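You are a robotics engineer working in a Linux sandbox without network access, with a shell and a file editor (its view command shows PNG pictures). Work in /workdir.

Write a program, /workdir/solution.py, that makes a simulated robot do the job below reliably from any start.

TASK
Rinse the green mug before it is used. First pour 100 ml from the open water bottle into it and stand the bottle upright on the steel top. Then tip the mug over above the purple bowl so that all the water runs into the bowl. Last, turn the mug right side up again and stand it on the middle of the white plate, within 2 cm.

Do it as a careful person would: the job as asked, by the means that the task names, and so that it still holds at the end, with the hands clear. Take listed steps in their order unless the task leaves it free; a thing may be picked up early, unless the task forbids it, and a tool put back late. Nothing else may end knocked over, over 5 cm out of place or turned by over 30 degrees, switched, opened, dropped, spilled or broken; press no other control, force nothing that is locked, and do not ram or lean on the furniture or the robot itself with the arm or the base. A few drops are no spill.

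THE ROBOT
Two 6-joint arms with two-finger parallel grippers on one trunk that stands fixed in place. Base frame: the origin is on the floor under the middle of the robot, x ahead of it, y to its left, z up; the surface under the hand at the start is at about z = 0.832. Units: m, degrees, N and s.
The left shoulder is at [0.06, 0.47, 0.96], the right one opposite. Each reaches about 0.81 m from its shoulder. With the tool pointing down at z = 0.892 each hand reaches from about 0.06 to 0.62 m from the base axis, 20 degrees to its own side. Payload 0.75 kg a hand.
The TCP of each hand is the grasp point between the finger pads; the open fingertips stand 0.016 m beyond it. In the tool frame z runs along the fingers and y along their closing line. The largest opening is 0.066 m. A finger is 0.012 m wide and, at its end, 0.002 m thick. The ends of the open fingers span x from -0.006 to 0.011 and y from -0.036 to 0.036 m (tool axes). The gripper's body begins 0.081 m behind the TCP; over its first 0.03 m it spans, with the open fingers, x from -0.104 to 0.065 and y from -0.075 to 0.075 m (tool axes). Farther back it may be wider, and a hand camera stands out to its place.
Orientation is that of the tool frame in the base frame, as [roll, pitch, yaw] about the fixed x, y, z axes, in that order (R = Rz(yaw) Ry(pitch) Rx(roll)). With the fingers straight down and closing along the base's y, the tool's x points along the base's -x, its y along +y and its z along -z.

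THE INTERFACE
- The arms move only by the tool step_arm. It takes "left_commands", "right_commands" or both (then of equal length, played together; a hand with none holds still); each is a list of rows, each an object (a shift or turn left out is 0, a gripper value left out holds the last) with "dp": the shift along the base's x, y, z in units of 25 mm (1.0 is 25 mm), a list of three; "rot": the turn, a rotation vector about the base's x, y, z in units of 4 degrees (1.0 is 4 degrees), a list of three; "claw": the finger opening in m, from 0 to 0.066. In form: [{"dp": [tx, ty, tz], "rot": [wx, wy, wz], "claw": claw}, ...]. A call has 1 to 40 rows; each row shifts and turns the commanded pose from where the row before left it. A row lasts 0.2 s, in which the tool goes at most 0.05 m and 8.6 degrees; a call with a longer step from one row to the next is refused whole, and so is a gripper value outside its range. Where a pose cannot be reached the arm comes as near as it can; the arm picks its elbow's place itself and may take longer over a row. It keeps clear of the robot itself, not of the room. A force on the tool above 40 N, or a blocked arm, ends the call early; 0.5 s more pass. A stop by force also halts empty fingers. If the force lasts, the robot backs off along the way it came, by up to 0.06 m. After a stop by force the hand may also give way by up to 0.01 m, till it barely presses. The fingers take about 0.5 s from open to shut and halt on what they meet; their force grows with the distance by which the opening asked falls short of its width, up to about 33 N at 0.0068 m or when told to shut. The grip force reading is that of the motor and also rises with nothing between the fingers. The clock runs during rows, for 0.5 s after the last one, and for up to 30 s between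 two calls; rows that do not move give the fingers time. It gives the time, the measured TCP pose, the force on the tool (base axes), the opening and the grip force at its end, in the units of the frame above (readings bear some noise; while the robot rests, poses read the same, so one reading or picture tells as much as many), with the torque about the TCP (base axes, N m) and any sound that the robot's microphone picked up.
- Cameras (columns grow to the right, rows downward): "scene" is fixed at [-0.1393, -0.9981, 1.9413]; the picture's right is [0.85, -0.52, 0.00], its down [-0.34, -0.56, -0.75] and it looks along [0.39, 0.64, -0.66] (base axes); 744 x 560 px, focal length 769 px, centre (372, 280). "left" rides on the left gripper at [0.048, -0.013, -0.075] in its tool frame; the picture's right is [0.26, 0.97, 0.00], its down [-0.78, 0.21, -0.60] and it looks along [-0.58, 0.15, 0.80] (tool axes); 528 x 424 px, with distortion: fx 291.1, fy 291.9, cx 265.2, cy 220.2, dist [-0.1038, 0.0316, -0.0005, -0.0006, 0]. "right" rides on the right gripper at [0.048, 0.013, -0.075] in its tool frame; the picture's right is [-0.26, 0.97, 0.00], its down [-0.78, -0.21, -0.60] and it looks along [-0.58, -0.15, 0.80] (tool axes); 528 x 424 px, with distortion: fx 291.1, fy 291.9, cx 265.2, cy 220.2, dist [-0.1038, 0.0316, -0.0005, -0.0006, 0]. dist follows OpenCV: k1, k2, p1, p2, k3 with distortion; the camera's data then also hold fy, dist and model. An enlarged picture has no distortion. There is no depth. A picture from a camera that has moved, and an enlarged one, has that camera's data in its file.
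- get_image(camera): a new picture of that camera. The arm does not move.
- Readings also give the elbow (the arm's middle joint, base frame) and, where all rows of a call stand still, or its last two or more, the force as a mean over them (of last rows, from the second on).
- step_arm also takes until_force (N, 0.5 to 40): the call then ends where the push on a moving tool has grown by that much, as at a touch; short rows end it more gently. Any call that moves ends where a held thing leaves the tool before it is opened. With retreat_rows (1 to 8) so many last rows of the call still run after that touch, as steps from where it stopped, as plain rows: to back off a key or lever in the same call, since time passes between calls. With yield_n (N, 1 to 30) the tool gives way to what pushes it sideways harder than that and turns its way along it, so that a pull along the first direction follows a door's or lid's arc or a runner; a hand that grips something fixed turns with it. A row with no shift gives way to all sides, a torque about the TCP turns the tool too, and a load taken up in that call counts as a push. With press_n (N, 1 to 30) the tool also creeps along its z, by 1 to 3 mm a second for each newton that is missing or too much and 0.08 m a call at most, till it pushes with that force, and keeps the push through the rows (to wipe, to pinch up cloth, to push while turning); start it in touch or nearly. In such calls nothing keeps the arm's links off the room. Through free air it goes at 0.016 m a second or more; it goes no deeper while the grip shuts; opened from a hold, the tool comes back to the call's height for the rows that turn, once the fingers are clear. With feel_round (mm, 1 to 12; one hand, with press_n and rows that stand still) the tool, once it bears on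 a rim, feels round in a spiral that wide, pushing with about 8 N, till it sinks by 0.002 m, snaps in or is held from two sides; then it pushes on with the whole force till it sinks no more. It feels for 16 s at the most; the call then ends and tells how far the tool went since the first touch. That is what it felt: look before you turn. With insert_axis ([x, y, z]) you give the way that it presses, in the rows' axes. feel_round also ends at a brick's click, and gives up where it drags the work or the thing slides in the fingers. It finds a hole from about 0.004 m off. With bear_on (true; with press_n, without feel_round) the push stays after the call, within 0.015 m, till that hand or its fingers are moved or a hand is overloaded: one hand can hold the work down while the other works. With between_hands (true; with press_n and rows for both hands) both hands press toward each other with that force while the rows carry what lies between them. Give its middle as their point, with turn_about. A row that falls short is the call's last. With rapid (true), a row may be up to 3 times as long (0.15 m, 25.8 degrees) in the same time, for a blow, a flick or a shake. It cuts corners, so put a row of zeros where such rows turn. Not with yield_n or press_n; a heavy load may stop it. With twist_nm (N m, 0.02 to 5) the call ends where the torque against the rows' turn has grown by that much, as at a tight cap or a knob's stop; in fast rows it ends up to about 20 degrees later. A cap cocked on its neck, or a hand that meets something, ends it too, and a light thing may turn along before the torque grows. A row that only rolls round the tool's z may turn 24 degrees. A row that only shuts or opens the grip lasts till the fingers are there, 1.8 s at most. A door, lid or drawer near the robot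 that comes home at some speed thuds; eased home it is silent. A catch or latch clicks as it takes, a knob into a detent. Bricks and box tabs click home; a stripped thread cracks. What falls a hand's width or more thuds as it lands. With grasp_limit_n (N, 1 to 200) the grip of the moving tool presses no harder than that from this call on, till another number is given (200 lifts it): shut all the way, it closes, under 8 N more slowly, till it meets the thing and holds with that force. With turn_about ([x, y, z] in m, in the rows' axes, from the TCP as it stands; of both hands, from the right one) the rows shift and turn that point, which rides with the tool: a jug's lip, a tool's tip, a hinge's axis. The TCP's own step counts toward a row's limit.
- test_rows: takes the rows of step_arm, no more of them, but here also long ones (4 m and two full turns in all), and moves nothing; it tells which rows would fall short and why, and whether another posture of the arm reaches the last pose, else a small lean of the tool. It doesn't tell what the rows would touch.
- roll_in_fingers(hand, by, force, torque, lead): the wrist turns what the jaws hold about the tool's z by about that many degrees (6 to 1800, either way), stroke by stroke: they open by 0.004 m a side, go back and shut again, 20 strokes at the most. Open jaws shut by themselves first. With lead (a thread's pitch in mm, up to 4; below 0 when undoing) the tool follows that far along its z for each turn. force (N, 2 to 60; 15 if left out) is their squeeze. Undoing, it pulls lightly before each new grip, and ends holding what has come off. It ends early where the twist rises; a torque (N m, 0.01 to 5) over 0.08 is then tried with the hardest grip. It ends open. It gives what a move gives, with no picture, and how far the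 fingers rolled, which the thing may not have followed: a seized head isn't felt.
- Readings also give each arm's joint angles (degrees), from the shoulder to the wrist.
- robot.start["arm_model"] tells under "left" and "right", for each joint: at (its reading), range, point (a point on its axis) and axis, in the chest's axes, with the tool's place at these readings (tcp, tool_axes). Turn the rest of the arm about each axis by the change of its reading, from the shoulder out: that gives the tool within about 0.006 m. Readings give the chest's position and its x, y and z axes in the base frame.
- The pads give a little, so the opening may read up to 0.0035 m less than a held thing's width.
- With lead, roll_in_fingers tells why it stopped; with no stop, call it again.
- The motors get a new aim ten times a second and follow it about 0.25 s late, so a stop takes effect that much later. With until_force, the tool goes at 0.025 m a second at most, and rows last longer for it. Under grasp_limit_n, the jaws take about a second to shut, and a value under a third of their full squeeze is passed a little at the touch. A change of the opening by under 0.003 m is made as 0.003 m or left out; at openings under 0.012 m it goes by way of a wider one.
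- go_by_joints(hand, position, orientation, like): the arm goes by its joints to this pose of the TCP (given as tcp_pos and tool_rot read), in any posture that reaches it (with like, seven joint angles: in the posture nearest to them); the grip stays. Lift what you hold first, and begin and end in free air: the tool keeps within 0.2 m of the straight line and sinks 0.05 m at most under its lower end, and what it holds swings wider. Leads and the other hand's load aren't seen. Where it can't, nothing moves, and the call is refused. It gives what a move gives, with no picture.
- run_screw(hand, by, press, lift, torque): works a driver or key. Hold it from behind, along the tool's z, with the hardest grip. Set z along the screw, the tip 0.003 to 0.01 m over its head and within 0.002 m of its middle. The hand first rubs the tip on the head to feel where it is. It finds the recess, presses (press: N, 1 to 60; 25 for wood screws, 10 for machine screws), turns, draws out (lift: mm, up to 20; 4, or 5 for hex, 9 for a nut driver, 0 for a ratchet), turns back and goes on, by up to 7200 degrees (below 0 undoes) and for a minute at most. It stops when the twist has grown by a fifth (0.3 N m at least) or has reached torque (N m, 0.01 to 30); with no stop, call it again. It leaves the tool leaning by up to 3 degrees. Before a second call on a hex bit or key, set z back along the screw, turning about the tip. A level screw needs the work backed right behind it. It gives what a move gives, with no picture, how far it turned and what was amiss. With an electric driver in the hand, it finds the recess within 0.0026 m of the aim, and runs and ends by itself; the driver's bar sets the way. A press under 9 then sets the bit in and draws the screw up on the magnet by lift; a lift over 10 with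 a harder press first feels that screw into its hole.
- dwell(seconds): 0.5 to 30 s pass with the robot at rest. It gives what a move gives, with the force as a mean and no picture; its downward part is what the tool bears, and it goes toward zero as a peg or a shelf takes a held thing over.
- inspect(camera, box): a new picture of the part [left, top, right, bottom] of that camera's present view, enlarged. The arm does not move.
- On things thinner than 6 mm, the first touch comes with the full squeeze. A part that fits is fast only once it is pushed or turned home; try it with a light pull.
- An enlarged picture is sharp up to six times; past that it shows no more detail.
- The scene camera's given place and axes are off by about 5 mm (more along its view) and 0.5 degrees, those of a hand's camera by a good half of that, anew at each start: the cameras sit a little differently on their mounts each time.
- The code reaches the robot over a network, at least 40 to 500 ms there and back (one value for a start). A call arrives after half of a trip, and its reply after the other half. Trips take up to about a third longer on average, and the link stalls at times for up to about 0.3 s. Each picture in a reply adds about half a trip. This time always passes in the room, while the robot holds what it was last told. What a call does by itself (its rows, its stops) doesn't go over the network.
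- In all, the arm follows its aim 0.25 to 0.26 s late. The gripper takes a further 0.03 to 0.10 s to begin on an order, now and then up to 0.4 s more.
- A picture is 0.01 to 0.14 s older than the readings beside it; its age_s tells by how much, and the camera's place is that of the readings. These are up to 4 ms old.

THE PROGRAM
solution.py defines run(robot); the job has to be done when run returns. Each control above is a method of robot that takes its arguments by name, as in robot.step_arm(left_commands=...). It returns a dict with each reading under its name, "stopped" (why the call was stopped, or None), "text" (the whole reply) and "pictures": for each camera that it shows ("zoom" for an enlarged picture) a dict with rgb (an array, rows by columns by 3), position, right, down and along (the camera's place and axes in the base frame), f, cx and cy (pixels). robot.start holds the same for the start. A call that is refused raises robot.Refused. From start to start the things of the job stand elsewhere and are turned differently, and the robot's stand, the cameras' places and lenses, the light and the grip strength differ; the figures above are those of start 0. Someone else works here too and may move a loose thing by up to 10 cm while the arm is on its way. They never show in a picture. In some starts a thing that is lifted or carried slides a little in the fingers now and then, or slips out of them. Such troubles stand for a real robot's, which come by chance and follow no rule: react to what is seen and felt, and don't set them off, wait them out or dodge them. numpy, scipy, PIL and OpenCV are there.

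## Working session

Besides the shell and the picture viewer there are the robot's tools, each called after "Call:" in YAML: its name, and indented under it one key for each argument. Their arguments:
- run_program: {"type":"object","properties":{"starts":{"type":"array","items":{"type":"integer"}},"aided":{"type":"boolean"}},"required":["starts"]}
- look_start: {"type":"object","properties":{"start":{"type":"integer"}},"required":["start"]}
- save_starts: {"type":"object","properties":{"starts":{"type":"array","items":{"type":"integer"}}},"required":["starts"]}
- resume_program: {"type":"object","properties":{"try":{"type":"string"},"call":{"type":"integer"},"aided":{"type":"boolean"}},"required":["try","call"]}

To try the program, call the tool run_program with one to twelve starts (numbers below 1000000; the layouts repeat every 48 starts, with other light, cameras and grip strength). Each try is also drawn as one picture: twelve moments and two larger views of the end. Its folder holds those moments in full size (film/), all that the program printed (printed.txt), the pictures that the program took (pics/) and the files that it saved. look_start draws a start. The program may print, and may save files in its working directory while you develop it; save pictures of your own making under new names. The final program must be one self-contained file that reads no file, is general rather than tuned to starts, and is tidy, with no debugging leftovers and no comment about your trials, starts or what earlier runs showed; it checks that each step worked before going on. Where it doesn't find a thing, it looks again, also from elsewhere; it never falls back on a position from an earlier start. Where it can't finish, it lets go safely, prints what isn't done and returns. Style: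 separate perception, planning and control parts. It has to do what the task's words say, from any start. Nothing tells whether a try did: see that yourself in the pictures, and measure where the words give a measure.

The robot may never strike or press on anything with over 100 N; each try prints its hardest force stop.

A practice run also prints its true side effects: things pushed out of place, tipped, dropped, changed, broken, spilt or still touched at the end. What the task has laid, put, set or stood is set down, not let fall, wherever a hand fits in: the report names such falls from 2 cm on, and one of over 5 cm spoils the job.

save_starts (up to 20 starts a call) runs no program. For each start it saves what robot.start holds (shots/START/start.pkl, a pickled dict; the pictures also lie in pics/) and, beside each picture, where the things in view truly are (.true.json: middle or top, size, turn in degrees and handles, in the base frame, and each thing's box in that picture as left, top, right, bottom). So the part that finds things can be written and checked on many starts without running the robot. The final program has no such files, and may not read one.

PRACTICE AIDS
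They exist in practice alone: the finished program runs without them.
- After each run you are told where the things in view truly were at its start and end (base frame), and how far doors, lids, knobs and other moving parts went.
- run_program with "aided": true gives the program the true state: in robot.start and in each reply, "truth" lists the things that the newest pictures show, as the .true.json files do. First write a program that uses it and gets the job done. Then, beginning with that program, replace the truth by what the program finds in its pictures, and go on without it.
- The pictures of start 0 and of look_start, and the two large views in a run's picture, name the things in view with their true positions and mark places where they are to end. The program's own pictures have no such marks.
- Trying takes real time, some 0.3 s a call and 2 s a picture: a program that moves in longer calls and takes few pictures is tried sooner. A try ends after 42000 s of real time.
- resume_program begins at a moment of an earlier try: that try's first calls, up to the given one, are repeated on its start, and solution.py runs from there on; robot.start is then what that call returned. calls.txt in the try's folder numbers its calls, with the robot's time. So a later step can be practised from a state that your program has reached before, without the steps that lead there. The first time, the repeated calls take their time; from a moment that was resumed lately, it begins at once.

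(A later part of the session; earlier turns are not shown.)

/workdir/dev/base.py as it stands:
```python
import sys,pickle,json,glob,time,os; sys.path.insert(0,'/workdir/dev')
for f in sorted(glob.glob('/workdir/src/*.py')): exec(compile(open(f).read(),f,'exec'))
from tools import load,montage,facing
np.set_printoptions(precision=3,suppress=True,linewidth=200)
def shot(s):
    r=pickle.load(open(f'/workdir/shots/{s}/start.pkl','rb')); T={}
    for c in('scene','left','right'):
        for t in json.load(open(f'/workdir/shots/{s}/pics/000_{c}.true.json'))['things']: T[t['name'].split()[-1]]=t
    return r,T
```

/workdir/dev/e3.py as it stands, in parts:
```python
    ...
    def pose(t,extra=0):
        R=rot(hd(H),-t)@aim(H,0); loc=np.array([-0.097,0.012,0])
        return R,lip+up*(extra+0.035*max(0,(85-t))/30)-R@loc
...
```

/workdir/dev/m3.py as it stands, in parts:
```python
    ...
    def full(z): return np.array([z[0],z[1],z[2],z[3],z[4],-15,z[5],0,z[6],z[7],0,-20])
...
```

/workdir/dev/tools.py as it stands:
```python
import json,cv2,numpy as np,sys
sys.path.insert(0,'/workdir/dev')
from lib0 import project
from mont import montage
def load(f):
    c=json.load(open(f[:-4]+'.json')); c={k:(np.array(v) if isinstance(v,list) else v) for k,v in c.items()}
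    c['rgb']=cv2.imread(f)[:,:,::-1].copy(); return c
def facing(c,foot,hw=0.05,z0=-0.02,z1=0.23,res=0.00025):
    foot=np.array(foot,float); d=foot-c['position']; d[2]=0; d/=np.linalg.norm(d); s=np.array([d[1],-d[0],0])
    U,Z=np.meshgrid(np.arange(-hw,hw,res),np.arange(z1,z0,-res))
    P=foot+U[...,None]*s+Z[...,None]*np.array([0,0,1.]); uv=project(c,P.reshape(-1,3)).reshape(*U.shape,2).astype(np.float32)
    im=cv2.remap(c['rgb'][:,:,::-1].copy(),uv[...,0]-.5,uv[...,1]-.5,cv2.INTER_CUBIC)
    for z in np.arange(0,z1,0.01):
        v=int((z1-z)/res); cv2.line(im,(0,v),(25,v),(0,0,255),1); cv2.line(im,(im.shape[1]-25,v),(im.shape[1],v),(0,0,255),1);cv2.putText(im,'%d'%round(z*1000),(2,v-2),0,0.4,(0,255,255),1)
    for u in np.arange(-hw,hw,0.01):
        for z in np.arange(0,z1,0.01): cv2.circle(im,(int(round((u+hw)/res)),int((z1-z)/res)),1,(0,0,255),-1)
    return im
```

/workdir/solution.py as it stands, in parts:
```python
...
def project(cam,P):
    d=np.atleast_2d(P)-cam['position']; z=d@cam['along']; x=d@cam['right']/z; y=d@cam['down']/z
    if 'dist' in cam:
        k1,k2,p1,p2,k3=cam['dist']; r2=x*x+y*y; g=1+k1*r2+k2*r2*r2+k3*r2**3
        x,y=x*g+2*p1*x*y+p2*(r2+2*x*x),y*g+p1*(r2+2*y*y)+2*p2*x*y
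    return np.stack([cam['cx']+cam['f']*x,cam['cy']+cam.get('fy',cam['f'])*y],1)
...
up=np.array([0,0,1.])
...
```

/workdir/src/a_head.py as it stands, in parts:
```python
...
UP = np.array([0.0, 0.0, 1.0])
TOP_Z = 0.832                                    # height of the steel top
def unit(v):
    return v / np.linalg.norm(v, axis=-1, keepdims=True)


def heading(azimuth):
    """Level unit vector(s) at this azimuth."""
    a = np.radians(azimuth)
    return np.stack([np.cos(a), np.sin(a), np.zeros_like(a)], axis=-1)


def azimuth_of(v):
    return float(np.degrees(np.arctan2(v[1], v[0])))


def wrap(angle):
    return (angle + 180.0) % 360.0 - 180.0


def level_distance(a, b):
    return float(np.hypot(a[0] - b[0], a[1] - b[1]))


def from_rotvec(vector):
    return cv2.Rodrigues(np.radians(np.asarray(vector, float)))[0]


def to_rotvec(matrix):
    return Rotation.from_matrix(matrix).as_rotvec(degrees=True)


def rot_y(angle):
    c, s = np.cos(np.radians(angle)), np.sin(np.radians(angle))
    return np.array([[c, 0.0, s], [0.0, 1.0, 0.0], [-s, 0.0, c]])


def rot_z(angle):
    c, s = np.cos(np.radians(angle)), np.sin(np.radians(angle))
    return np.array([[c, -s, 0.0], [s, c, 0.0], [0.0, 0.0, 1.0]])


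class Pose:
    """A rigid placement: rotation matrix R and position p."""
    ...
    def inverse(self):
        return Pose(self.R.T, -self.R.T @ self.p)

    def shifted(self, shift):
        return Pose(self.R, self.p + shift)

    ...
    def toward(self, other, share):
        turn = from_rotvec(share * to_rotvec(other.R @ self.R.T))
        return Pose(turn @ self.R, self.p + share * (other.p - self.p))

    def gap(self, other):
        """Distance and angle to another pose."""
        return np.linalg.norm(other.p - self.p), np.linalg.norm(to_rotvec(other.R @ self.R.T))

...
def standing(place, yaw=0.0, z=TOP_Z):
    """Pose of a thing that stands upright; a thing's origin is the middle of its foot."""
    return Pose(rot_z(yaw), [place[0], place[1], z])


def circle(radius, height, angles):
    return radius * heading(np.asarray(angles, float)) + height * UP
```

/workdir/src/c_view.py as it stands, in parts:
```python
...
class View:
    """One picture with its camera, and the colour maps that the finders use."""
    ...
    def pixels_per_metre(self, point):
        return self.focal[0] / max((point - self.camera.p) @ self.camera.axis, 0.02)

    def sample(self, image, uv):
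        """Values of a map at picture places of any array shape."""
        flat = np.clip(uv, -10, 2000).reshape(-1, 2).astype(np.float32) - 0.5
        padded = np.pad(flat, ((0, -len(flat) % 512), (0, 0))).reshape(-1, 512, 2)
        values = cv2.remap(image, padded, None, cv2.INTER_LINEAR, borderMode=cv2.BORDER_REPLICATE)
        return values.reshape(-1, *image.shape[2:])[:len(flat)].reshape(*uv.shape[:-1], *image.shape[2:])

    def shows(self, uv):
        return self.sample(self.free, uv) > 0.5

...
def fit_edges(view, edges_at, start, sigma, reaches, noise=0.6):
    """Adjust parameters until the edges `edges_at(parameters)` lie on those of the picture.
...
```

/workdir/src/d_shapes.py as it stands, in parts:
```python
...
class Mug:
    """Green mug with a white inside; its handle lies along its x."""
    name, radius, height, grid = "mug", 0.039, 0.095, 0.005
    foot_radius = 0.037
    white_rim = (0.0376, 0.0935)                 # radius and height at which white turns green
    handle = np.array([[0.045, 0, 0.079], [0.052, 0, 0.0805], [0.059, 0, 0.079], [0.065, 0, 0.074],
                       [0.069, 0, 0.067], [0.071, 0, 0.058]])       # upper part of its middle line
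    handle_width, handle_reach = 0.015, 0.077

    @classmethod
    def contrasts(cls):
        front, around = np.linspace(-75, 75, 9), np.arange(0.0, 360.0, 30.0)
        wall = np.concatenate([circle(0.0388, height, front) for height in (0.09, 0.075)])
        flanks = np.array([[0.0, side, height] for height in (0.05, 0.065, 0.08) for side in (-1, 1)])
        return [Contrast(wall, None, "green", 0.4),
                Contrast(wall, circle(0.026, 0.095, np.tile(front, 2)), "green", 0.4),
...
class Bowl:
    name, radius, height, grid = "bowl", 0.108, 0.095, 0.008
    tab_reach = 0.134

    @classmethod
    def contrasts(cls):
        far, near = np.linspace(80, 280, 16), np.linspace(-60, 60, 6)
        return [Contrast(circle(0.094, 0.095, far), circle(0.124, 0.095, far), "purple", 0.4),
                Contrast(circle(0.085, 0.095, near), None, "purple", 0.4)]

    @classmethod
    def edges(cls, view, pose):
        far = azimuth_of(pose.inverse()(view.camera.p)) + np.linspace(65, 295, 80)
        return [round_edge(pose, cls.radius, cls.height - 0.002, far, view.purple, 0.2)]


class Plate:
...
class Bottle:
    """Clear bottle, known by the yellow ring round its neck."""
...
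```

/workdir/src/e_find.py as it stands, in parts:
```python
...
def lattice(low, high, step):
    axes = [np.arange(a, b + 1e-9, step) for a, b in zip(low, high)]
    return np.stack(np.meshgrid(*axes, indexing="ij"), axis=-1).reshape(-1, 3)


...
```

```bash
cd /workdir; cat > src/f_kin.py <<'E'


# ======================================================================================
# Planning: kinematics and clearance
# ======================================================================================

class Trouble(Exception):
    """A step did not work out."""


class Linkage:
    """Kinematics and rough body of one arm."""
    UPPER_ARM, FOREARM, HAND, ELBOW_OFFSET = 0.3059, 0.300, 0.1997, 11.31
    LOW = np.array([-175.0, -104.0, 2.0, -175.0, -105.0, -175.0])
    HIGH = np.array([175.0, 70.0, 178.0, 175.0, 126.0, 175.0])

    def __init__(self, side):
        self.sign = 1.0 if side == "right" else -1.0
        self.shoulder = np.array([0.06, -0.47 * self.sign, 0.96])
        self.camera = np.array([0.048, 0.013 * self.sign, -0.075])
        self.hand_balls = np.array(                                # x, y, z, radius in the tool frame
            [[0.003, side * 0.034, 0.008, 0.008] for side in (-1, 1)]
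            + [[0.004, side * 0.040, -0.018, 0.013] for side in (-1, 1)]
            + [[0.000, side * 0.045, -0.055, 0.021] for side in (-1, 1)]
            + [[0.000, y, -0.100, 0.022] for y in (-0.056, -0.02, 0.02, 0.056)]
            + [[0.047, 0.013 * self.sign, -0.090, 0.022], [-0.082, 0.0, -0.112, 0.031], [-0.045, 0.0, -0.12, 0.02],
               [0.0, 0.0, -0.135, 0.036], [0.0, 0.0, -0.17, 0.036]])

    def chain(self, q):
        """Elbow, wrist and tool pose at these joint angles."""
        base = rot_z(self.sign * q[0])
        elbow = self.shoulder + base @ rot_y(q[1] + self.ELBOW_OFFSET)[:, 2] * self.UPPER_ARM
        forearm = base @ rot_y(q[1] + q[2])
        wrist = elbow + forearm[:, 2] * self.FOREARM
        R = forearm @ rot_z(self.sign * q[3]) @ rot_y(q[4]) @ rot_z(self.sign * q[5])
        return elbow, wrist, Pose(R, wrist + self.HAND * R[:, 2])

    def tool(self, q):
        return self.chain(q)[2]

    def postures(self, tool):
        """The two joint vectors that give this tool pose, whatever their limits; none if too far."""
        reach = tool.p - self.HAND * tool.axis - self.shoulder
        span, a, b = np.linalg.norm(reach), self.UPPER_ARM, self.FOREARM
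        if not 0.05 < span < a + b - 1e-4:
            return []
        azimuth = azimuth_of(reach)
        lean = np.degrees(np.arccos(reach[2] / span) - np.arccos((a * a + span * span - b * b) / (2 * a * span)))
        bend = 180.0 - np.degrees(np.arccos((a * a + b * b - span * span) / (2 * a * b)))
        M = (rot_z(azimuth) @ rot_y(lean + bend)).T @ tool.R
        return [np.array([self.sign * azimuth, lean - self.ELBOW_OFFSET, bend + self.ELBOW_OFFSET,
                          self.sign * azimuth_of(flip * M[:, 2]), flip * np.degrees(np.arccos(np.clip(M[2, 2], -1, 1))),
                          self.sign * azimuth_of(flip * M[2, :] * [-1, 1, 0])]) for flip in (1, -1)]

    def slack(self, q):
        """Degrees left to the nearest joint limit, a stretched elbow or a folded arm."""
        return min(np.min(q - self.LOW), np.min(self.HIGH - q), q[2] - self.ELBOW_OFFSET - 14.0, 160.0 - q[2])

    def track(self, start, tools):
        """Joint vectors that follow these tool poses from `start` on, or None where they can't."""
        path = [start]
        for tool in tools:
            options = [path[-1] + wrap(q - path[-1]) for q in self.postures(tool)]
            q = min(options, key=lambda q: np.abs(q - path[-1]).sum(), default=None)
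            if q is None or self.slack(q) < min(0.0, self.slack(start)) - 0.5 or np.abs(q - path[-1]).max() > 40.0:
                return None
            path.append(q)
        return path[1:]

    def balls(self, q):
        """The arm as balls: rows of x, y, z, radius."""
        elbow, wrist, tool = self.chain(q)
        links = np.concatenate([np.linspace(self.shoulder, elbow, 5)[2:], np.linspace(elbow, wrist, 7)[1:]])
        return np.concatenate([np.column_stack([links, np.full(len(links), 0.04)]), placed(self.hand_balls, tool)])


def placed(balls, pose):
    return np.column_stack([pose(balls[:, :3]), balls[:, 3]])


def lathe(profile):
    """Balls that line a round thing, from rows of (radius, height)."""
    points = np.concatenate([circle(radius - 0.006, height, np.arange(0.0, 360.0, 45.0)) for radius, height in profile])
    return np.column_stack([points, np.full(len(points), 0.007)])


BODIES = {Mug: lathe([(0.037, 0.007), (0.038, 0.05), (0.039, 0.088)]),
          Bottle: lathe([(0.032, 0.007), (0.032, 0.07), (0.032, 0.135), (0.023, 0.16), (0.015, 0.185), (0.015, 0.206)])}


class Room:
    """What a moving arm has to keep clear of."""
    WALL_X = 0.86
    TAP = np.array([0.76, -0.72, 0.16, 0.36])                      # x, y, radius, height

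    def __init__(self, things, other_arm=None):
        self.things, self.other_arm = things, other_arm
        self.posts = np.array([self.TAP] + [[*pose.p[:2], shape.radius, shape.height] for shape, pose in things.items()])

    def without(self, *shapes):
        return Room({shape: pose for shape, pose in self.things.items() if shape not in shapes}, self.other_arm)

    def clearance(self, balls, with_top=True):
        points, radii = balls[:, :3], balls[:, 3]
        aside = np.linalg.norm(points[:, None, :2] - self.posts[:, :2], axis=2) - self.posts[:, 2]
        above = points[:, None, 2] - TOP_Z - self.posts[:, 3]
        outside = np.hypot(np.maximum(aside, 0), np.maximum(above, 0)) + np.minimum(np.maximum(aside, above), 0)
        gaps = [outside.min(axis=1), self.WALL_X - points[:, 0]]
        if with_top:
            gaps.append(points[:, 2] - TOP_Z)
        if self.other_arm is not None:
            apart = np.linalg.norm(points[:, None] - self.other_arm[:, :3], axis=2) - self.other_arm[:, 3]
            gaps.append(apart.min(axis=1) - 0.02)
        return float(np.min(np.array(gaps) - radii))


def glide(*poses, step=0.02, turn=6.0):
    """Closely spaced poses along straight lines through these; the first is left out."""
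    path = []
    for a, b in zip(poses, poses[1:]):
        distance, angle = a.gap(b)
        count = int(np.ceil(max(distance / step, angle / turn, 1e-6)))
        path += [a.toward(b, k / count) for k in range(1, count + 1)]
    return path


def joint_line(*postures, step=6.0):
    path = []
    for a, b in zip(postures, postures[1:]):
        path += list(np.linspace(a, b, int(np.abs(b - a).max() / step) + 2)[1:])
    return path


def free_route(linkage, room, start, goal, margin=0.04):
    """Postures between which an empty arm swings from `start` to `goal`, or None."""
    def raised(q, by):
        return q - [0.0, by, 0.3 * by, 0.0, 0.0, 0.0]

    needed = min(margin, *(room.clearance(linkage.balls(q)) - 0.005 for q in (start, goal)))
    routes = [[goal]] + [[raised(start, by), raised(goal, by), goal] for by in (12.0, 25.0, 40.0)]
    for route in routes:
        if all(linkage.slack(q) > -0.5 + min(0.0, linkage.slack(start)) and room.clearance(linkage.balls(q)) > needed
               for q in joint_line(start, *route)):
            return route
    return None


def pointing(azimuth, pitch, camera_above):
    """Tool orientation with the fingers towards `azimuth`, `pitch` below level, closing level."""
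    return rot_z(azimuth) @ rot_y(90.0 + pitch) @ rot_z(180.0 if camera_above else 0.0)


def gazing(linkage, target, azimuth, elevation, distance):
    """Tool pose whose camera sees `target` from this direction, clear of the fingers."""
    R = pointing(azimuth, elevation - 17.0, camera_above=True)
    sight = pointing(azimuth, elevation, camera_above=True)[:, 2]
    return Pose(R, target - distance * sight - R @ linkage.camera)
E
cat > src/h_arm.py <<'E'


# ======================================================================================
# Control: arms and cameras
# ======================================================================================

class Blocked(Trouble):
    """A move was stopped by a force or a lost hold."""


class Arm:
    """One arm. Its joints are soft and stick, so commands are made to lead the wanted pose."""
    STICTION = np.array([0.15, 0.55, 0.4, 0.2, 0.2, 0.2])          # degrees that a joint trails by
    OPEN = 0.066

    def __init__(self, robot, side):
        self.robot, self.side, self.linkage = robot, side, Linkage(side)
        self.read(robot.start)
        self.command, self.lead, self.direction = self.pose, np.zeros(6), np.zeros(6)

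    def read(self, reply):
        reading = {key[len(self.side) + 1:]: value for key, value in reply.items() if key.startswith(self.side)}
        self.pose = Pose(Rotation.from_euler("xyz", reading["tool_rot"], degrees=True).as_matrix(), reading["tcp_pos"])
        self.width, self.force = reading["width"], np.array(reading["ft_force"])
        self.joints = self.nearest_posture(self.pose, np.delete(reading["joint angles"], 2))
        self.stopped = reply.get("stopped")

    def nearest_posture(self, tool, near):
        options = [near + wrap(q - near) for q in self.linkage.postures(tool)]
        return next((q for q in options if np.abs(q - near).max() < 8.0), near)

    def balls(self):
        return self.linkage.balls(self.joints)

    def rest(self, seconds):
        self.read(self.robot.dwell(seconds=seconds))

    def send(self, commands, **options):
        """Play commanded tool poses, one to a row."""
        for first in range(0, len(commands), 40):
            batch = commands[first:first + 40]
            rows = [{"dp": ((b.p - a.p) / 0.025).tolist(), "rot": (to_rotvec(b.R @ a.R.T) / 4.0).tolist()}
                    for a, b in zip([self.command] + batch, batch)]
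            self.read(self.robot.step_arm(**{self.side + "_commands": rows}, **options))
            if self.stopped:
                self.command = self.linkage.tool(self.joints + self.lead)
                return
            self.command = batch[-1]
        self.lead = self.nearest_posture(self.command, self.joints + self.lead) - self.joints

    def follow(self, tools, **options):
        """Lead the tool through these closely spaced poses."""
        path = self.linkage.track(self.joints, tools)
        if path is None:
            raise Trouble(f"the {self.side} arm cannot follow its path")
        commands, before, was = [self.command], self.joints, self.direction
        for q in path:
            moving = np.abs(q - before) > 0.06
            self.direction, before = np.where(moving, np.sign(q - before), self.direction), np.where(moving, q, before)
            commands.append(self.linkage.tool(q + self.lead + self.STICTION * (self.direction - was)))
        self.send(glide(*commands, step=0.045, turn=8.0), **options)
        if self.stopped and "until_force" not in options:
            raise Blocked(f"the {self.side} arm was stopped: {self.stopped}")

    def move(self, *tools, step=0.02, turn=6.0):
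        self.follow(glide(self.pose, *tools, step=step, turn=turn))

    def settle(self, tool, within=0.002, tries=4):
        """Work off what the joints' friction has left of the way to this pose."""
        for _ in range(tries):
            distance, angle = self.pose.gap(tool)
            if distance < within and angle < 1.5:
                break
            self.move(tool, step=0.01)
        print("    settled", self.side, np.round((self.pose.p - tool.p) * 1e3, 1), round(self.pose.gap(tool)[1], 1), _, "lead", self.lead.round(1))  #DBG

    def swing(self, route):
        """Go by the joints through these postures; a leg that is refused is gone in halves."""
        for goal in route:
            tool, start = self.linkage.tool(goal), self.joints
            try:
                self.read(self.robot.go_by_joints(hand=self.side, position=tool.p.tolist(), orientation=euler_of(tool.R),
                                                  like=np.insert(goal, 2, 0.0).tolist()))
            except self.robot.Refused as refusal:
                print("    refused", refusal)  #DBG
                if np.abs(goal - start).max() < 15.0:
                    raise Trouble(f"the {self.side} arm cannot swing there: {refusal}") from refusal
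                self.swing([(start + goal) / 2, goal])
                continue
            self.direction = np.sign(np.round(goal - start))
            self.command, self.lead = tool, np.clip(goal - self.joints, -2.0, 2.0)
            if self.stopped:
                self.command = self.linkage.tool(self.joints + self.lead)
                raise Blocked(f"the {self.side} arm was stopped: {self.stopped}")

    def grip(self, width, force=200.0):
        self.read(self.robot.step_arm(**{self.side + "_commands": [{"claw": width}, {}, {}]}, grasp_limit_n=force))

    def lower_to_touch(self, depth):
        """Lower the tool by at most `depth` until it is held up. Tells whether it was."""
        goal = self.pose.shifted(-depth * UP)
        for _ in range(8):
            height = self.pose.p[2]
            self.follow(glide(Pose(goal.R, [*goal.p[:2], height]), goal, step=0.003), until_force=4.0)
            print("    touch", self.side, self.pose.p, self.force, self.stopped)  #DBG
            if not self.stopped:
                return False
            if height - self.pose.p[2] < 0.0025:
                return True
        return False


class Camera:
    """The scene camera, or the camera on an arm's hand."""

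    def __init__(self, robot, arm=None):
        self.robot, self.arm, self.name = robot, arm, arm.side if arm else "scene"
        self.first = View(robot.start["pictures"][self.name], arm.pose.inverse() if arm else Pose())
        self.mount_error = mount_error(self.first, arm.width) if arm else None

    def view(self, picture):
        if self.arm is None:
            return View(picture)
        tool = self.arm.pose
        return View(picture, Pose(p=tool.R @ self.mount_error), [tool(hull) for hull in finger_hulls(self.arm.width)])

    def look(self):
        return self.view(self.robot.get_image(camera=self.name)["pictures"][self.name])

    def look_closely(self, centre, radius):
        """An enlarged picture of the ball with this centre and radius."""
        local = self.arm.pose.inverse()(centre) if self.arm else centre
        size = self.first.size
        half = np.clip(radius * self.first.pixels_per_metre(local), size[1] / 12, size[1] / 2) * size / size[1]
        middle = np.clip(self.first.project(local), half, size - half)
        box = np.concatenate([middle - half, middle + half]).round().astype(int).tolist()
        return self.view(self.robot.inspect(camera=self.name, box=box)["pictures"]["zoom"])
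E
cat >> src/a_head.py <<'E'


def euler_of(R):
    """Roll, pitch and yaw, also where the tool's x is upright."""
    pitch = np.degrees(np.arctan2(-R[2, 0], np.hypot(R[0, 0], R[1, 0])))
    yaw = azimuth_of(R[:, 0])
    rest = (rot_z(yaw) @ rot_y(pitch)).T @ R
    return [float(np.degrees(np.arctan2(rest[2, 1], rest[1, 1]))), float(pitch), yaw]
E
cat >> src/e_find.py <<'E'


FINGER_CORNERS = np.array([[0.0157, 0.0124, -0.015], [0.0094, 0.0002, 0.0148],     # outward of the pad's face
                           [-0.0007, 0.0, 0.0147], [-0.0074, 0.0, -0.020]])


def finger_hulls(width):
    """Points in the tool frame whose hulls cover what the two fingers hide."""
    outline = np.array([[0.0125, -0.002, 0.018], [-0.003, -0.002, 0.018], [0.0125, 0.004, 0.018], [0.029, 0.030, -0.05],
                        [0.021, -0.002, -0.03], [-0.016, -0.002, -0.05], [-0.016, 0.03, -0.05]])
    return [(outline + [0, width / 2, 0]) * [1, side, 1] for side in (-1, 1)]


def mount_error(view, width):
    """How far a hand's camera sits from its given place, judged by the fingers in its picture.

    `view` is in the tool frame.
    """
    def edges_at(error):
        edges = []
        for side in (-1, 1):
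            corners = (FINGER_CORNERS + [0, width / 2, 0]) * [1, side, 1] - error
            for a, b, shares, outward in ((1, 0, np.linspace(0.12, 1, 16), [0, 0, 1]), (1, 2, np.linspace(0.2, 0.8, 5), [0, -side, 0]),
                                          (2, 3, np.linspace(0.1, 1, 16), [0, -side, 0])):
                line = corners[a] + shares[:, None] * (corners[b] - corners[a])
                edges.append(Edge(line, line + 0.002 * np.array(outward), view.dark, 0.35))
        return edges

    fit = fit_edges(view, edges_at, np.zeros(3), [0.0025] * 3, (20, 12, 6, 3), noise=0.8)
    print("mount", fit.value * 1e3, fit.support)  #DBG
    return fit.value if fit.support > 0.5 else np.zeros(3)


def handle_yaw(view, mug):
    """The mug's pose turned so that its x lies along the handle, seen from above; or None."""
    turns = np.arange(0.0, 360.0, 2.0)
    line = Mug.handle[1:5]

    def greenness(side):
        points = np.stack([mug((line + [0, side, 0]) @ rot_z(turn).T) for turn in turns])
        uv = view.project(points)
        return np.where(view.shows(uv), np.clip(view.sample(view.green, uv) / 0.4, 0.0, 1.3), 0.0).mean(axis=1)

    scores = (greenness(-0.003) + greenness(0.003) - greenness(-0.012) - greenness(0.012)) / 2
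    print("    handle score", scores.max().round(2))  #DBG
    return Pose(mug.R @ rot_z(turns[np.argmax(scores)]), mug.p) if scores.max() > 0.35 else None
E
cat > dev/build.py <<'E'
import sys,glob
final='--final' in sys.argv; extra=[a for a in sys.argv[1:] if a!='--final']
text=''.join(open(f).read() for f in sorted(glob.glob('/workdir/src/*.py')))
if final: text=''.join(l for l in text.splitlines(True) if '#DBG' not in l)
else: text+='\n\n'+open('/workdir/dev/dbg.py').read()
for f in extra: text+='\n\n'+open(f).read()
open('/workdir/solution.py','w').write(text); compile(text,'solution.py','exec'); print(len(text.splitlines()),'lines')
E
cat > dev/dbg.py <<'E'
np.set_printoptions(precision=4,suppress=True,linewidth=200)
_N=[0]
def draw(view,edges,tag):
    im=np.ascontiguousarray(view.rgb[:,:,::-1].astype(np.uint8))
    im[view.free<.5]//=2
    for e in edges:
        ok=np.broadcast_to(e.in_sight,len(e.points))
        for u,k in zip(view.project(e.points),ok):
            if k and np.abs(u).max()<3000: cv2.circle(im,(int(u[0]*8-4),int(u[1]*8-4)),6,(0,0,255),-1,cv2.LINE_AA,3)
    _N[0]+=1; cv2.imwrite('d%03d_%s.jpg'%(_N[0],tag),im)
def truth_of(robot,*names,camera='scene'):
    T={t['name'].split()[-1]:t for t in robot.get_image(camera=camera).get('truth',[])}
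    for n in names: print('   TRUTH',{k:v for k,v in T.get(n,{}).items() if k not in('box',)})
    return T
E
cat > dev/t3.py <<'E'
exec(open('/workdir/dev/base.py').read())
L=Linkage('left')
def grasp(ph): return Pose(pointing(180,ph,True),[.062,0,.059])
for s in range(0,48,4):
    r,T=shot(s); m=np.array(T['mug']['centre'])+[0,.019,0]; M=standing(m,-90)
    print(s,m[:2],*[(ph,[ (round(min(L.slack(q) for q in [q0]+(L.track(q0,glide(M@grasp(ph),(M@grasp(ph)).shifted(.15*UP))) or [q0*9])))) for q0 in L.postures(M@grasp(ph))]) for ph in(40,50,60,70,80)])
E
python3 dev/t3.py
```

```text
0 [0.251 0.117] (40, [-1097, -1260]) (50, [-950, -1317]) (60, [-827, -1351]) (70, [5, -1380]) (80, [19, -1409])
4 [0.273 0.338] (40, [8, -1231]) (50, [14, -1258]) (60, [20, -1289]) (70, [27, 6]) (80, [34, 2])
8 [0.287 0.199] (40, [-906, -1257]) (50, [-815, -1292]) (60, [7, -1324]) (70, [17, -1357]) (80, [27, 0])
12 [0.343 0.436] (40, [18, -1143]) (50, [23, 2]) (60, [28, 7]) (70, [33, 12]) (80, [36, 4])
16 [0.273 0.275] (40, [1, -1254]) (50, [8, -1282]) (60, [16, -1311]) (70, [24, 3]) (80, [32, 1])
20 [0.418 0.383] (40, [13, -1121]) (50, [18, -1170]) (60, [23, 2]) (70, [28, 7]) (80, [33, 4])
24 [0.305 0.253] (40, [-834, -1236]) (50, [5, -1269]) (60, [13, -1303]) (70, [22, 1]) (80, [30, 1])
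28 [0.277 0.341] (40, [8, -1227]) (50, [14, -1254]) (60, [20, -1285]) (70, [27, 6]) (80, [34, 2])
32 [0.353 0.414] (40, [16, -1139]) (50, [21, 0]) (60, [26, 5]) (70, [32, 11]) (80, [36, 4])
36 [0.273 0.261] (40, [0, -1258]) (50, [7, -1286]) (60, [15, -1315]) (70, [23, 2]) (80, [31, 1])
40 [0.256 0.235] (40, [-844, -1276]) (50, [4, -1303]) (60, [12, -1330]) (70, [21, 0]) (80, [30, 0])
44 [0.399 0.309] (40, [4, -1159]) (50, [10, -1206]) (60, [16, -1254]) (70, [23, 2]) (80, [30, 3])
```

```bash
cd /workdir; python3 - <<'E'
s=open('src/f_kin.py').read()
s=s.replace('''        self.posts = np.array([self.TAP] + [[*pose.p[:2], shape.radius, shape.height] for shape, pose in things.items()])
''','''        self.posts = np.array([self.TAP] + [[*pose([x, 0.0, 0.0])[:2], radius, height] for shape, pose in things.items()
                                            for x, radius, height in POSTS[shape]])
''')
s=s.replace('''

class Room:''','''
POSTS = {Mug: [(0.0, 0.039, 0.095), (0.06, 0.018, 0.085)],       # upright cylinders: x, radius, height
         Bottle: [(0.0, 0.032, 0.16), (0.0, 0.02, 0.213)],
         Bowl: [(0.0, 0.125, 0.095)], Plate: [(0.0, 0.134, 0.025)], Lid: [(0.0, 0.016, 0.013)]}


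class Room:''')
a=s.index('def gazing')
s=s[:a]+'''def gazing(linkage, target, azimuth, elevation, distance, above_fingers=0.0):
    """Tool pose whose camera sees `target` between the fingertips, or some degrees above them."""
    R = pointing(azimuth, elevation - 26.0 + above_fingers, camera_above=True)
    sight = R @ rot_y(above_fingers) @ unit(np.array([0.004, 0.0, 0.015]) - linkage.camera)
    return Pose(R, target - distance * sight - R @ linkage.camera)
'''
open('src/f_kin.py','w').write(s)
s=open('src/d_shapes.py').read()
s=s.replace("    tab_reach = 0.134\n","").replace("handle_width, handle_reach = 0.015, 0.077","handle_width = 0.015")
open('src/d_shapes.py','w').write(s)
E
cat > src/g_plan.py <<'E'


# ======================================================================================
# Planning: the moves of the job
# ======================================================================================

Trial = namedtuple("Trial", "ease postures")
Trial.__doc__ = """How much room a path leaves to joint limits and things (1: ample), and its postures."""
IMPOSSIBLE = Trial(-1.0, None)

HANDLE_TCP = np.array([0.062, 0.0, 0.059])       # where the mug is gripped, in its own frame
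STEEP_PITCHES, LOW_PITCHES = (70.0, 80.0, 60.0, 50.0), (40.0, 47.0, 55.0)
HANDLE_APPROACH = ((0.005, 0.15), (0.012, 0.07), (0.0, 0.0))       # outward of and above the grasp
BOTTLE_GRIP_HEIGHT = 0.122
BOTTLE_APPROACH = ((0.15, 0.175), (0.07, 0.175), (0.0, 0.175))     # short of the axis, height
POUR_TILTS = np.arange(0.0, 111.0, 10.0)
TIP_TILTS = np.arange(0.0, 151.0, 10.0)


def try_path(linkage, room, tools, start=None, load=None):
    """Try a path through these tool poses, from `start` or else from the better posture.

    `load` is what the hand holds, as balls in the tool frame.
    """
    tools = [tools[0]] + glide(*tools, step=0.035, turn=11.0)
    best = IMPOSSIBLE
    for first in linkage.postures(tools[0]) if start is None else [start]:
        path = linkage.track(first, tools) if start is not None or linkage.slack(first) > 0 else None
        if path is None:
            continue
        gap = min(room.clearance(linkage.balls(q)) for q in path)
        if load is not None:
            gap = min(gap, *(room.clearance(placed(load, tool), with_top=False) for tool in tools))
        ease = min(gap / 0.028, min(map(linkage.slack, path)) / 10.0, 0.2 + min(abs(q[4]) for q in path) / 18.0)
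        best = max(best, Trial(ease, path), key=lambda trial: trial.ease)
    return best


def first_good(options, what):
    """The first of these (ease, plan) pairs with ample room, else the roomiest that will do."""
    best = (0.3, None)
    for option in options:
        best = max(best, option, key=lambda pair: pair[0])
        if best[0] >= 0.95:
            break
    print("    plan", what, round(best[0], 2))  #DBG
    if best[1] is None:
        raise Trouble(f"found no way to {what}")
    return best[1]


def bearing(linkage, place):
    return azimuth_of(place - linkage.shoulder)


def lifted_clear(room, tool, balls, gap):
    """The tool pose raised until these balls, given in its frame, clear everything by `gap`."""
    for _ in range(40):
        if room.clearance(placed(balls, tool)) >= gap:
            break
        tool = tool.shifted(0.005 * UP)
    return tool


def load_of(shape, in_hand):
    return placed(BODIES[shape], in_hand)


def gaze_options(linkage, room, target, elevation, distance, turns, above_fingers=0.0):
    for turn in turns:
        tool = gazing(linkage, target, bearing(linkage, target) + turn, elevation, distance, above_fingers)
        trial = try_path(linkage, room, [tool])
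        yield trial.ease, trial.postures and trial.postures[0]


def handle_grasp(pitch):
    return Pose(pointing(180.0, pitch, camera_above=True), HANDLE_TCP)


def handle_approach(mug, pitch):
    return [mug @ handle_grasp(pitch).shifted([outward, 0.0, above]) for outward, above in HANDLE_APPROACH]


def carry_path(tool, goal, lift):
    return [tool, tool.shifted(lift * UP), goal.shifted(lift * UP), goal]


def mug_move_options(linkage, room, mug, goal):
    """Ways to take the mug from above and stand it at `goal`: first posture, pitch and lift."""
    room = room.without(Mug)
    for pitch in STEEP_PITCHES:
        grasp = handle_grasp(pitch)
        for lift in (0.06, 0.13):
            tools = handle_approach(mug, pitch)[:-1] + carry_path(mug @ grasp, goal @ grasp, lift)
            trial = try_path(linkage, room, tools + handle_approach(goal, pitch)[-2::-1], load=load_of(Mug, grasp.inverse()))
            yield trial.ease, trial.postures and (trial.postures[0], pitch, lift)


def tip_path(room, linkage, in_hand, yaw, direction):
    """Tool poses that turn the held mug over towards `direction`, its lip over the bowl."""
    lip = circle(Mug.radius, Mug.height, direction - yaw)
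    balls = np.concatenate([linkage.hand_balls, load_of(Mug, in_hand)])
    path = []
    for tilt in TIP_TILTS:
        R = from_rotvec(tilt * heading(direction + 90.0)) @ rot_z(yaw)
        place = room.things[Bowl].p - 0.02 * heading(direction) + (Bowl.height + 0.03) * UP
        path.append(lifted_clear(room, Pose(R, place - R @ lip) @ in_hand.inverse(), balls, 0.03))
    return path


def plate_path(linkage, tool, in_hand, plate, turn):
    """Tool poses that take the held mug from where it is to the middle of the plate."""
    goal = standing(plate.p, bearing(linkage, plate.p) + 180.0 + turn, TOP_Z + Plate.well_height) @ in_hand.inverse()
    return [tool, Pose(goal.R, [*goal.p[:2], tool.p[2]]), goal.shifted(0.06 * UP), goal]


def tip_options(linkage, room, before, in_hand, start=None):
    """Ways to go on from the tool poses `before` and empty the held mug over the bowl."""
    room, load = room.without(Mug), load_of(Mug, in_hand)
    for turn, slant in ((35.0, 20.0), (50.0, 20.0), (22.0, 0.0), (50.0, 40.0), (70.0, 20.0), (22.0, 30.0), (-35.0, 20.0)):
        for side in (1.0, -1.0):
            ahead = bearing(linkage, room.things[Bowl].p) + turn
            tipping = tip_path(room, linkage, in_hand, ahead + 180.0, ahead + side * (90.0 - slant))
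            upright = standing((before[-1] @ in_hand).p, (before[-1] @ in_hand).yaw, (tipping[0] @ in_hand).p[2])
            way = [upright @ in_hand.inverse(), tipping[0]]
            trial = try_path(linkage, room, before + way + tipping[1:], start, load)
            yield trial.ease, trial.postures and (trial.postures[0], way, tipping)


def bottle_grasp(azimuth, short=0.0, height=BOTTLE_GRIP_HEIGHT):
    return Pose(pointing(azimuth, 0.0, camera_above=False), height * UP - short * heading(azimuth))


def pour_pose(mug, ahead, tilt, lip_height):
    """Pose of the bottle as it leans to the left of `ahead`, its mouth nearing the mug's middle."""
    towards = heading(ahead + 90.0)
    R = from_rotvec(-tilt * heading(ahead)) @ rot_z(ahead)
    short = 0.012 + 0.13 * max(0.0, 1.0 - tilt / 50.0)
    return Pose(R, mug.p - short * towards + lip_height * UP - R @ [0.0, Bottle.mouth_radius, Bottle.height])


def lip_heights(linkage, room, ahead):
    """For each of the pouring tilts, how high the bottle's lip has to be for all to stay clear."""
    grasp, mug = bottle_grasp(0.0), room.things[Mug]
    balls = np.concatenate([linkage.hand_balls, load_of(Bottle, grasp.inverse())])
    heights = []
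    for tilt in POUR_TILTS:
        lowest = max(Mug.height + 0.025, Bottle.height * np.cos(np.radians(tilt)))
        tool = pour_pose(mug, ahead, tilt, lowest) @ grasp
        gap = np.interp(tilt, [40.0, 60.0], [0.045, 0.028])
        rise = max(lifted_clear(room.without(Mug), tool, balls, gap).p[2], lifted_clear(room, tool, balls, 0.018).p[2])
        heights.append(lowest + rise - tool.p[2])
    return np.maximum.accumulate(heights[::-1])[::-1]


Pour = namedtuple("Pour", "ahead lip_heights")


def pour_options(linkage, room, before=(), start=None):
    """Ways to go on from the tool poses `before` and pour from the held bottle into the mug."""
    room, mug, grasp = room.without(Bottle), room.things[Mug], bottle_grasp(0.0)
    for turn in (-10.0, -25.0, 5.0, -40.0, 20.0):
        ahead = bearing(linkage, mug.p) + turn
        pour = Pour(ahead, lip_heights(linkage, room, ahead))
        tools = [pour_pose(mug, ahead, *pair) @ grasp for pair in zip(POUR_TILTS, pour.lip_heights)]
        trial = try_path(linkage, room.without(Mug), [*before, *tools], start, load_of(Bottle, grasp.inverse()))
        yield trial.ease, trial.postures and (trial.postures[0], pour)


def bottle_options(linkage, room):
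    """Ways to take the bottle so that it can be poured: first posture and azimuth of the fingers."""
    bottle = room.things[Bottle]
    for turn in (30.0, 45.0, 60.0, 75.0, 90.0, 105.0, 15.0, 0.0, -30.0, -60.0):
        azimuth = bearing(linkage, bottle.p) + turn
        tools = [standing(bottle.p) @ bottle_grasp(azimuth, *stage) for stage in BOTTLE_APPROACH]
        tools += [standing(bottle.p) @ bottle_grasp(azimuth), tools[-1].shifted(0.03 * UP)]
        if try_path(linkage, room.without(Bottle), tools).ease > 0.3:
            ease, plan = max(pour_options(linkage, room, tools), key=lambda pair: pair[0])
            yield ease, plan and (plan[0], azimuth)


def watch_options(linkage, room):
    """Postures from which a hand's camera sees into the mug while it is filled."""
    rim = room.things[Mug](Mug.height * UP)
    return gaze_options(linkage, room, rim, 60.0, 0.29, (35.0, 25.0, 50.0, -30.0, 65.0, -50.0))


def rinse_options(linkage, room, mug):
    """Ways to take the filled mug so that it can be emptied: first posture and pitch."""
    for pitch in LOW_PITCHES:
        tools = handle_approach(mug, pitch)
        if try_path(linkage, room.without(Mug), tools).ease > 0.3:
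            for ease, plan in tip_options(linkage, room, tools, handle_grasp(pitch).inverse()):
                yield ease, plan and (plan[0], pitch)


def best_ease(options):
    best = -1.0
    for ease, _ in options:
        best = max(best, ease)
        if best >= 0.95:
            break
    return best


def filling_ease(left, right, room, mug):
    """How well the mug can be filled, watched and taken up again where it stands."""
    room, ease = Room({**room.things, Mug: mug}), 1.0
    for options in (watch_options(left, room), pour_options(right, room), rinse_options(left, room, mug)):
        ease = min(ease, best_ease(options))
        if ease < 0.3:
            break
    return ease


def filling_place_options(left, right, room):
    """Free places on the top, between the things, at which the mug can be filled."""
    mug, others = room.things[Mug], room.without(Mug)
    centres = np.array([pose.p for pose in room.things.values()])
    places = lattice(centres.min(axis=0), centres.max(axis=0), 0.02)
    gaps = np.array([others.clearance(np.array([[*place, Mug.radius]]), with_top=False) for place in places])
    reach = [np.linalg.norm((places - arm.shoulder)[:, :2], axis=1) for arm in (left, right)]
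    cost = (0.3 * np.linalg.norm(places - mug.p, axis=1) + 4.0 * np.maximum(0.065 - gaps, 0.0)
            + 2.0 * np.maximum(reach[1] - 0.69, 0.0) + 2.0 * np.maximum(np.abs(reach[0] - 0.52) - 0.1, 0.0))
    cost[gaps < 0.03] = np.inf
    for _ in range(10):
        if np.isinf(cost.min()):
            return
        place = places[np.argmin(cost)]
        cost[np.linalg.norm(places - place, axis=1) < 0.035] = np.inf
        for turn in (40.0, 65.0):
            goal = standing(place, bearing(left, place) + 180.0 + turn)
            ease = best_ease(mug_move_options(left, room, mug, goal))
            yield (min(ease, filling_ease(left, right, room, goal)) if ease > 0.3 else ease), goal
E
cat > dev/t3.py <<'E'
exec(open('/workdir/dev/base.py').read())
import builtins
L=Linkage('left');R=Linkage('right'); log=[]
def fg(o,w):
    n=[0]
    def cnt():
        for x in o: n[0]+=1; yield x
    best=(-1,None)
    for x in cnt():
        best=max(best,x,key=lambda p:p[0])
        if best[0]>=.95: break
    log.append('%s %.2f/%d'%(w,best[0],n[0])); return best[1]
def things_of(s):
    r,T=shot(s); th={Mug:standing(np.array(T['mug']['centre'])+[0,.019,0],-90),Bowl:standing(T['bowl']['centre']),Plate:standing(T['plate']['centre']),Bottle:standing(T['bottle']['centre'])}
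    if 'lid' in T: th[Lid]=standing(T['lid']['centre'])
    return th
if __name__=='__main__':
  for s in eval(sys.argv[1]):
    t=time.time(); th=things_of(s); room=Room(th); log.clear()
    g=fg(filling_place_options(L,R,room),'place')
    if g is None: print(s,log); continue
    mv=fg(mug_move_options(L,room,th[Mug],g),'move'); th[Mug]=g; room=Room(th)
    w=fg(watch_options(L,room),'watch'); b=fg(bottle_options(R,Room(th,L.balls(w))),'bot'); p=fg(pour_options(R,Room(th,L.balls(w))),'pour'); ri=fg(rinse_options(L,room,g),'rinse')
    print(s,g.p[:2],round(level_distance(g.p,R.shoulder),2),mv and mv[1:],b and round(b[1]),ri and ri[1],p and p[1].lip_heights[6:10],*log,'%.1fs'%(time.time()-t))
E
python3 dev/t3.py 'range(0,48,3)'
```

```text
0 [0.251 0.093] 0.59 (80.0, 0.06) -54 40.0 [0.175 0.15  0.135 0.12 ] place 1.00/1 move 1.56/3 watch 3.62/1 bot 1.05/6 pour 1.03/1 rinse 1.09/6 1.9s
3 [0.559 0.027] 0.7 (50.0, 0.06) -21 47.0 [0.155 0.135 0.125 0.12 ] place 1.00/7 move 1.06/7 watch 3.39/1 bot 0.58/4 pour 1.45/1 rinse 1.04/20 2.0s
6 [0.371 0.145] 0.69 (80.0, 0.06) -50 40.0 [0.17  0.15  0.135 0.12 ] place 1.00/1 move 1.56/3 watch 3.85/1 bot 1.03/4 pour 1.03/1 rinse 1.03/7 1.3s
9 [0.33  0.127] 0.66 (80.0, 0.06) -48 40.0 [0.16  0.15  0.135 0.12 ] place 0.54/20 move 0.54/8 watch 3.80/1 bot 1.04/4 pour 1.03/1 rinse 0.79/42 9.6s
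12 [ 0.328 -0.09 ] 0.46 (70.0, 0.06) -11 40.0 [0.155 0.135 0.125 0.12 ] place 1.00/1 move 1.25/1 watch 3.35/1 bot 1.07/6 pour 1.45/1 rinse 1.09/6 1.3s
15 [0.418 0.237] 0.79 (70.0, 0.06) -29 40.0 [0.205 0.175 0.14  0.12 ] place 1.00/1 move 1.59/1 watch 3.68/1 bot 0.75/4 pour 0.75/5 rinse 1.09/6 1.7s
18 [0.43  0.227] 0.79 (70.0, 0.06) -39 40.0 [0.205 0.175 0.135 0.12 ] place 1.00/3 move 1.59/1 watch 3.88/1 bot 0.69/4 pour 0.69/5 rinse 1.09/6 2.0s
21 [0.258 0.099] 0.6 (70.0, 0.06) -13 40.0 [0.18  0.145 0.125 0.12 ] place 1.00/1 move 1.59/1 watch 3.59/1 bot 1.05/4 pour 1.05/1 rinse 1.09/6 0.8s
24 [0.325 0.169] 0.69 (70.0, 0.06) -24 40.0 [0.175 0.15  0.135 0.12 ] place 0.22/20 move 1.59/1 watch 3.36/1 bot 1.05/4 pour 1.03/1 rinse 0.22/42 17.7s
27 [0.413 0.24 ] 0.79 (70.0, 0.06) -25 40.0 [0.17  0.15  0.135 0.12 ] place 1.00/1 move 1.59/1 watch 3.60/1 bot 1.03/4 pour 1.03/2 rinse 1.02/6 1.3s
30 ['place -1.00/20']
33 [0.352 0.183] 0.72 (70.0, 0.06) -40 40.0 [0.18  0.15  0.135 0.12 ] place 0.97/1 move 1.47/1 watch 3.46/1 bot 1.03/6 pour 1.03/1 rinse 0.97/6 1.2s
36 [0.353 0.17 ] 0.7 (70.0, 0.06) -31 40.0 [0.16  0.15  0.135 0.12 ] place 1.00/1 move 1.59/1 watch 3.58/1 bot 1.03/4 pour 1.03/1 rinse 1.09/6 0.8s
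39 [0.368 0.204] 0.74 (70.0, 0.06) 53 40.0 [0.17  0.15  0.135 0.12 ] place 1.00/1 move 1.59/1 watch 3.43/1 bot 1.03/1 pour 1.03/1 rinse 1.09/6 0.4s
42 [0.308 0.19 ] 0.71 (70.0, 0.06) -22 40.0 [0.16  0.15  0.135 0.12 ] place 1.00/1 move 1.32/1 watch 3.08/1 bot 1.03/6 pour 1.03/1 rinse 1.07/9 1.6s
45 [0.268 0.19 ] 0.69 (70.0, 0.06) 60 40.0 [0.175 0.15  0.135 0.12 ] place 1.00/1 move 1.59/1 watch 2.86/1 bot 1.05/1 pour 1.02/1 rinse 1.07/6 0.5s
```

```bash
cd /workdir; cat > dev/t4.py <<'E'
src=open('/workdir/dev/t3.py').read().split("if __name__")[0]; exec(src)
def diag(linkage,room,tools,load=None):
    tools=[tools[0]]+glide(*tools,step=.035,turn=11); out=[]
    for q in linkage.postures(tools[0]):
        if linkage.slack(q)<0: continue
        path=[q]
        for k,t in enumerate(tools):
            n=linkage.track(path[-1],[t])
            if n is None: out.append(('fail',k,len(tools),path[-1].round())); break
            path+=n
        else: out.append((round(min(room.clearance(linkage.balls(q)) for q in path),3),load is not None and round(min(room.clearance(placed(load,t),False) for t in tools),3),min(path,key=linkage.slack).round(),round(min(abs(q[4]) for q in path))))
    return out
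for s in(24,30):
    th=things_of(s); room=Room(th).without(Mug); ih=handle_grasp(40).inverse()
    for turn,slant in((35,0),(35,20),(50,0),(50,20),(22,0),(22,-20),(35,-20),(-35,0),(-20,0),(10,0)):
      for side in(1,-1):
        ah=bearing(L,th[Bowl].p)+turn; tp=tip_path(room,L,ih,ah+180,ah+side*(90-slant))
        print(s,turn,slant,side,[round((t@ih)(circle(.039,.095,ah+side*(90-slant)-ah-180))[2]-TOP_Z,2) for t in tp[6::3]],diag(L,room,tp,load_of(Mug,ih)))
E
python3 dev/t4.py | sed 's/np.float64//g; s/array//g' | cut -c1-190
```

```text
24 35 0 1 [(0.17), (0.16), (0.17), (0.18)] []
24 35 0 -1 [(0.17), (0.16), (0.17), (0.18)] [('fail', 3, 16, ([  33.,   50.,   32.,  -47.,   73., -140.])), ('fail', 3, 16, ([ 33.,  50.,  32., 133., -73.,  40.]))]
24 35 20 1 [(0.17), (0.12), (0.12), (0.17)] []
24 35 20 -1 [(0.17), (0.12), (0.12), (0.15)] [('fail', 2, 16, ([  33.,   42.,   44.,  -40.,   68., -132.])), ('fail', 2, 16, ([ 33.,  42.,  44., 140., -68.,  48.]))]
24 50 0 1 [(0.32), (0.32), (0.17), (0.18)] []
24 50 0 -1 [(0.17), (0.16), (0.17), (0.18)] []
24 50 20 1 [(0.17), (0.12), (0.12), (0.17)] []
24 50 20 -1 [(0.17), (0.12), (0.12), (0.15)] []
24 22 0 1 [(0.17), (0.16), (0.17), (0.18)] []
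24 22 0 -1 [(0.17), (0.16), (0.17), (0.18)] [('fail', 9, 16, ([  36.,   59.,   34.,  -84.,   75., -171.])), (0.031, 0.03, ([ 37.,  66.,  28.,  76., -76.,  -9.]), 43)]
24 22 -20 1 [(0.19), (0.21), (0.21), (0.21)] []
24 22 -20 -1 [(0.19), (0.21), (0.21), (0.21)] [(0.03, 0.032, ([  22.,   55.,   63., -173.,   72., -149.]), 47), (0.03, 0.032, ([ 22.,  55.,  63.,   7., -72.,  31.]), 47)]
24 35 -20 1 [(0.32), (0.32), (0.21), (0.21)] []
24 35 -20 -1 [(0.19), (0.21), (0.21), (0.21)] [(0.03, 0.032, ([  32.,   51.,   35.,  -53.,   65., -134.]), 60), (0.03, 0.032, ([ 32.,  51.,  35., 127., -65.,  46.]), 60)]
24 -35 0 1 [(0.17), (0.16), (0.17), (0.18)] [('fail', 3, 16, ([ 12.,  50.,  32.,  47.,  73., 140.])), ('fail', 3, 16, ([  12.,   50.,   32., -133.,  -73.,  -40.]))]
24 -35 0 -1 [(0.32), (0.32), (0.32), (0.18)] []
24 -20 0 1 [(0.17), (0.16), (0.17), (0.18)] [('fail', 10, 16, ([  8.,  59.,  36.,  92.,  74., 175.])), (0.031, 0.03, ([  8.,  63.,  42., -53., -74.,  15.]), 42)]
24 -20 0 -1 [(0.32), (0.32), (0.32), (0.18)] []
24 10 0 1 [(0.17), (0.16), (0.17), (0.18)] [('fail', 5, 16, ([  25.,   39.,   57.,   30.,   27., -167.])), ('fail', 2, 16, ([ 30.,  43.,  45., 168., -42.,  28.]))]
24 10 0 -1 [(0.17), (0.16), (0.17), (0.18)] [('fail', 13, 16, ([  34.,   53.,   55., -120.,   68., -174.])), (0.031, 0.03, ([ 20.,  36.,  57., 170., -37.,  13.]), 37)]
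30 35 0 1 [(0.32), (0.32), (0.17), (0.18)] []
30 35 0 -1 [(0.17), (0.16), (0.17), (0.18)] [('fail', 8, 16, ([  29.,   63.,   25.,  -77.,   90., -167.])), ('fail', 8, 16, ([ 29.,  63.,  25., 103., -90.,  13.]))]
30 35 20 1 [(0.17), (0.12), (0.12), (0.17)] []
30 35 20 -1 [(0.17), (0.13), (0.12), (0.15)] [('fail', 4, 16, ([  25.,   47.,   33.,  -45.,   87., -148.])), ('fail', 4, 16, ([ 25.,  47.,  33., 135., -87.,  32.]))]
30 50 0 1 [(0.32), (0.32), (0.32), (0.18)] []
30 50 0 -1 [(0.17), (0.16), (0.17), (0.18)] [('fail', 2, 16, ([  27.,   48.,   35.,  -48.,   81., -119.])), ('fail', 2, 16, ([ 27.,  48.,  35., 132., -81.,  61.]))]
30 50 20 1 [(0.17), (0.12), (0.12), (0.17)] []
30 50 20 -1 [(0.17), (0.12), (0.12), (0.15)] [('fail', 2, 16, ([  28.,   48.,   33.,  -45.,   85., -120.])), ('fail', 2, 16, ([ 28.,  48.,  33., 135., -85.,  60.]))]
30 22 0 1 [(0.17), (0.16), (0.17), (0.18)] [('fail', 6, 16, ([  19.,   34.,   69.,   20.,   12., -144.])), ('fail', 4, 16, ([ 22.,  37.,  59., 165., -30.,  55.]))]
30 22 0 -1 [(0.17), (0.16), (0.17), (0.18)] [('fail', 11, 16, ([  28.,   53.,   51.,  -99.,   79., -173.])), (0.031, 0.03, ([ 27.,  56.,  58.,  46., -81., -15.]), 39)]
30 22 -20 1 [(0.32), (0.32), (0.32), (0.21)] [('fail', 1, 21, ([  25.,   52.,   27.,  -30.,   60., -140.])), ('fail', 1, 21, ([ 25.,  52.,  27., 150., -60.,  40.]))]
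30 22 -20 -1 [(0.19), (0.21), (0.21), (0.21)] [(0.03, 0.032, ([  13.,   49.,   75., -173.,   78., -148.]), 41), (0.03, 0.032, ([ 13.,  49.,  75.,   7., -78.,  32.]), 41)]
30 35 -20 1 [(0.32), (0.32), (0.32), (0.21)] []
30 35 -20 -1 [(0.19), (0.21), (0.21), (0.21)] [(0.03, 0.032, ([  18.,   50.,   72., -160.,   80., -163.]), 53), (0.03, 0.032, ([ 22.,  51.,  65.,  45., -79.,  28.]), 53)]
30 -35 0 1 [(0.17), (0.16), (0.17), (0.18)] [('fail', 8, 16, ([ -4.,  63.,  25.,  77.,  90., 167.])), ('fail', 8, 16, ([  -4.,   63.,   25., -103.,  -90.,  -13.]))]
30 -35 0 -1 [(0.32), (0.32), (0.32), (0.18)] []
30 -20 0 1 [(0.17), (0.16), (0.17), (0.18)] [('fail', 12, 16, ([ -3.,  52.,  54., 107.,  78., 175.])), (0.031, 0.03, ([ -2.,  55.,  59., -52., -80.,   8.]), 37)]
30 -20 0 -1 [(0.32), (0.32), (0.32), (0.18)] [('fail', 3, 23, ([ -1.,  44.,  32.,  25.,  60., 141.])), ('fail', 3, 23, ([  -1.,   44.,   32., -155.,  -60.,  -39.]))]
30 10 0 1 [(0.17), (0.16), (0.17), (0.18)] [('fail', 5, 16, ([  16.,   32.,   70.,   36.,   23., -174.])), ('fail', 2, 16, ([ 21.,  34.,  60., 166., -36.,  31.]))]
30 10 0 -1 [(0.17), (0.16), (0.17), (0.18)] [('fail', 14, 16, ([  25.,   47.,   69., -129.,   74., -172.])), (0.031, 0.03, ([ 10.,  29.,  70., 169., -32.,  14.]), 32)]
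```

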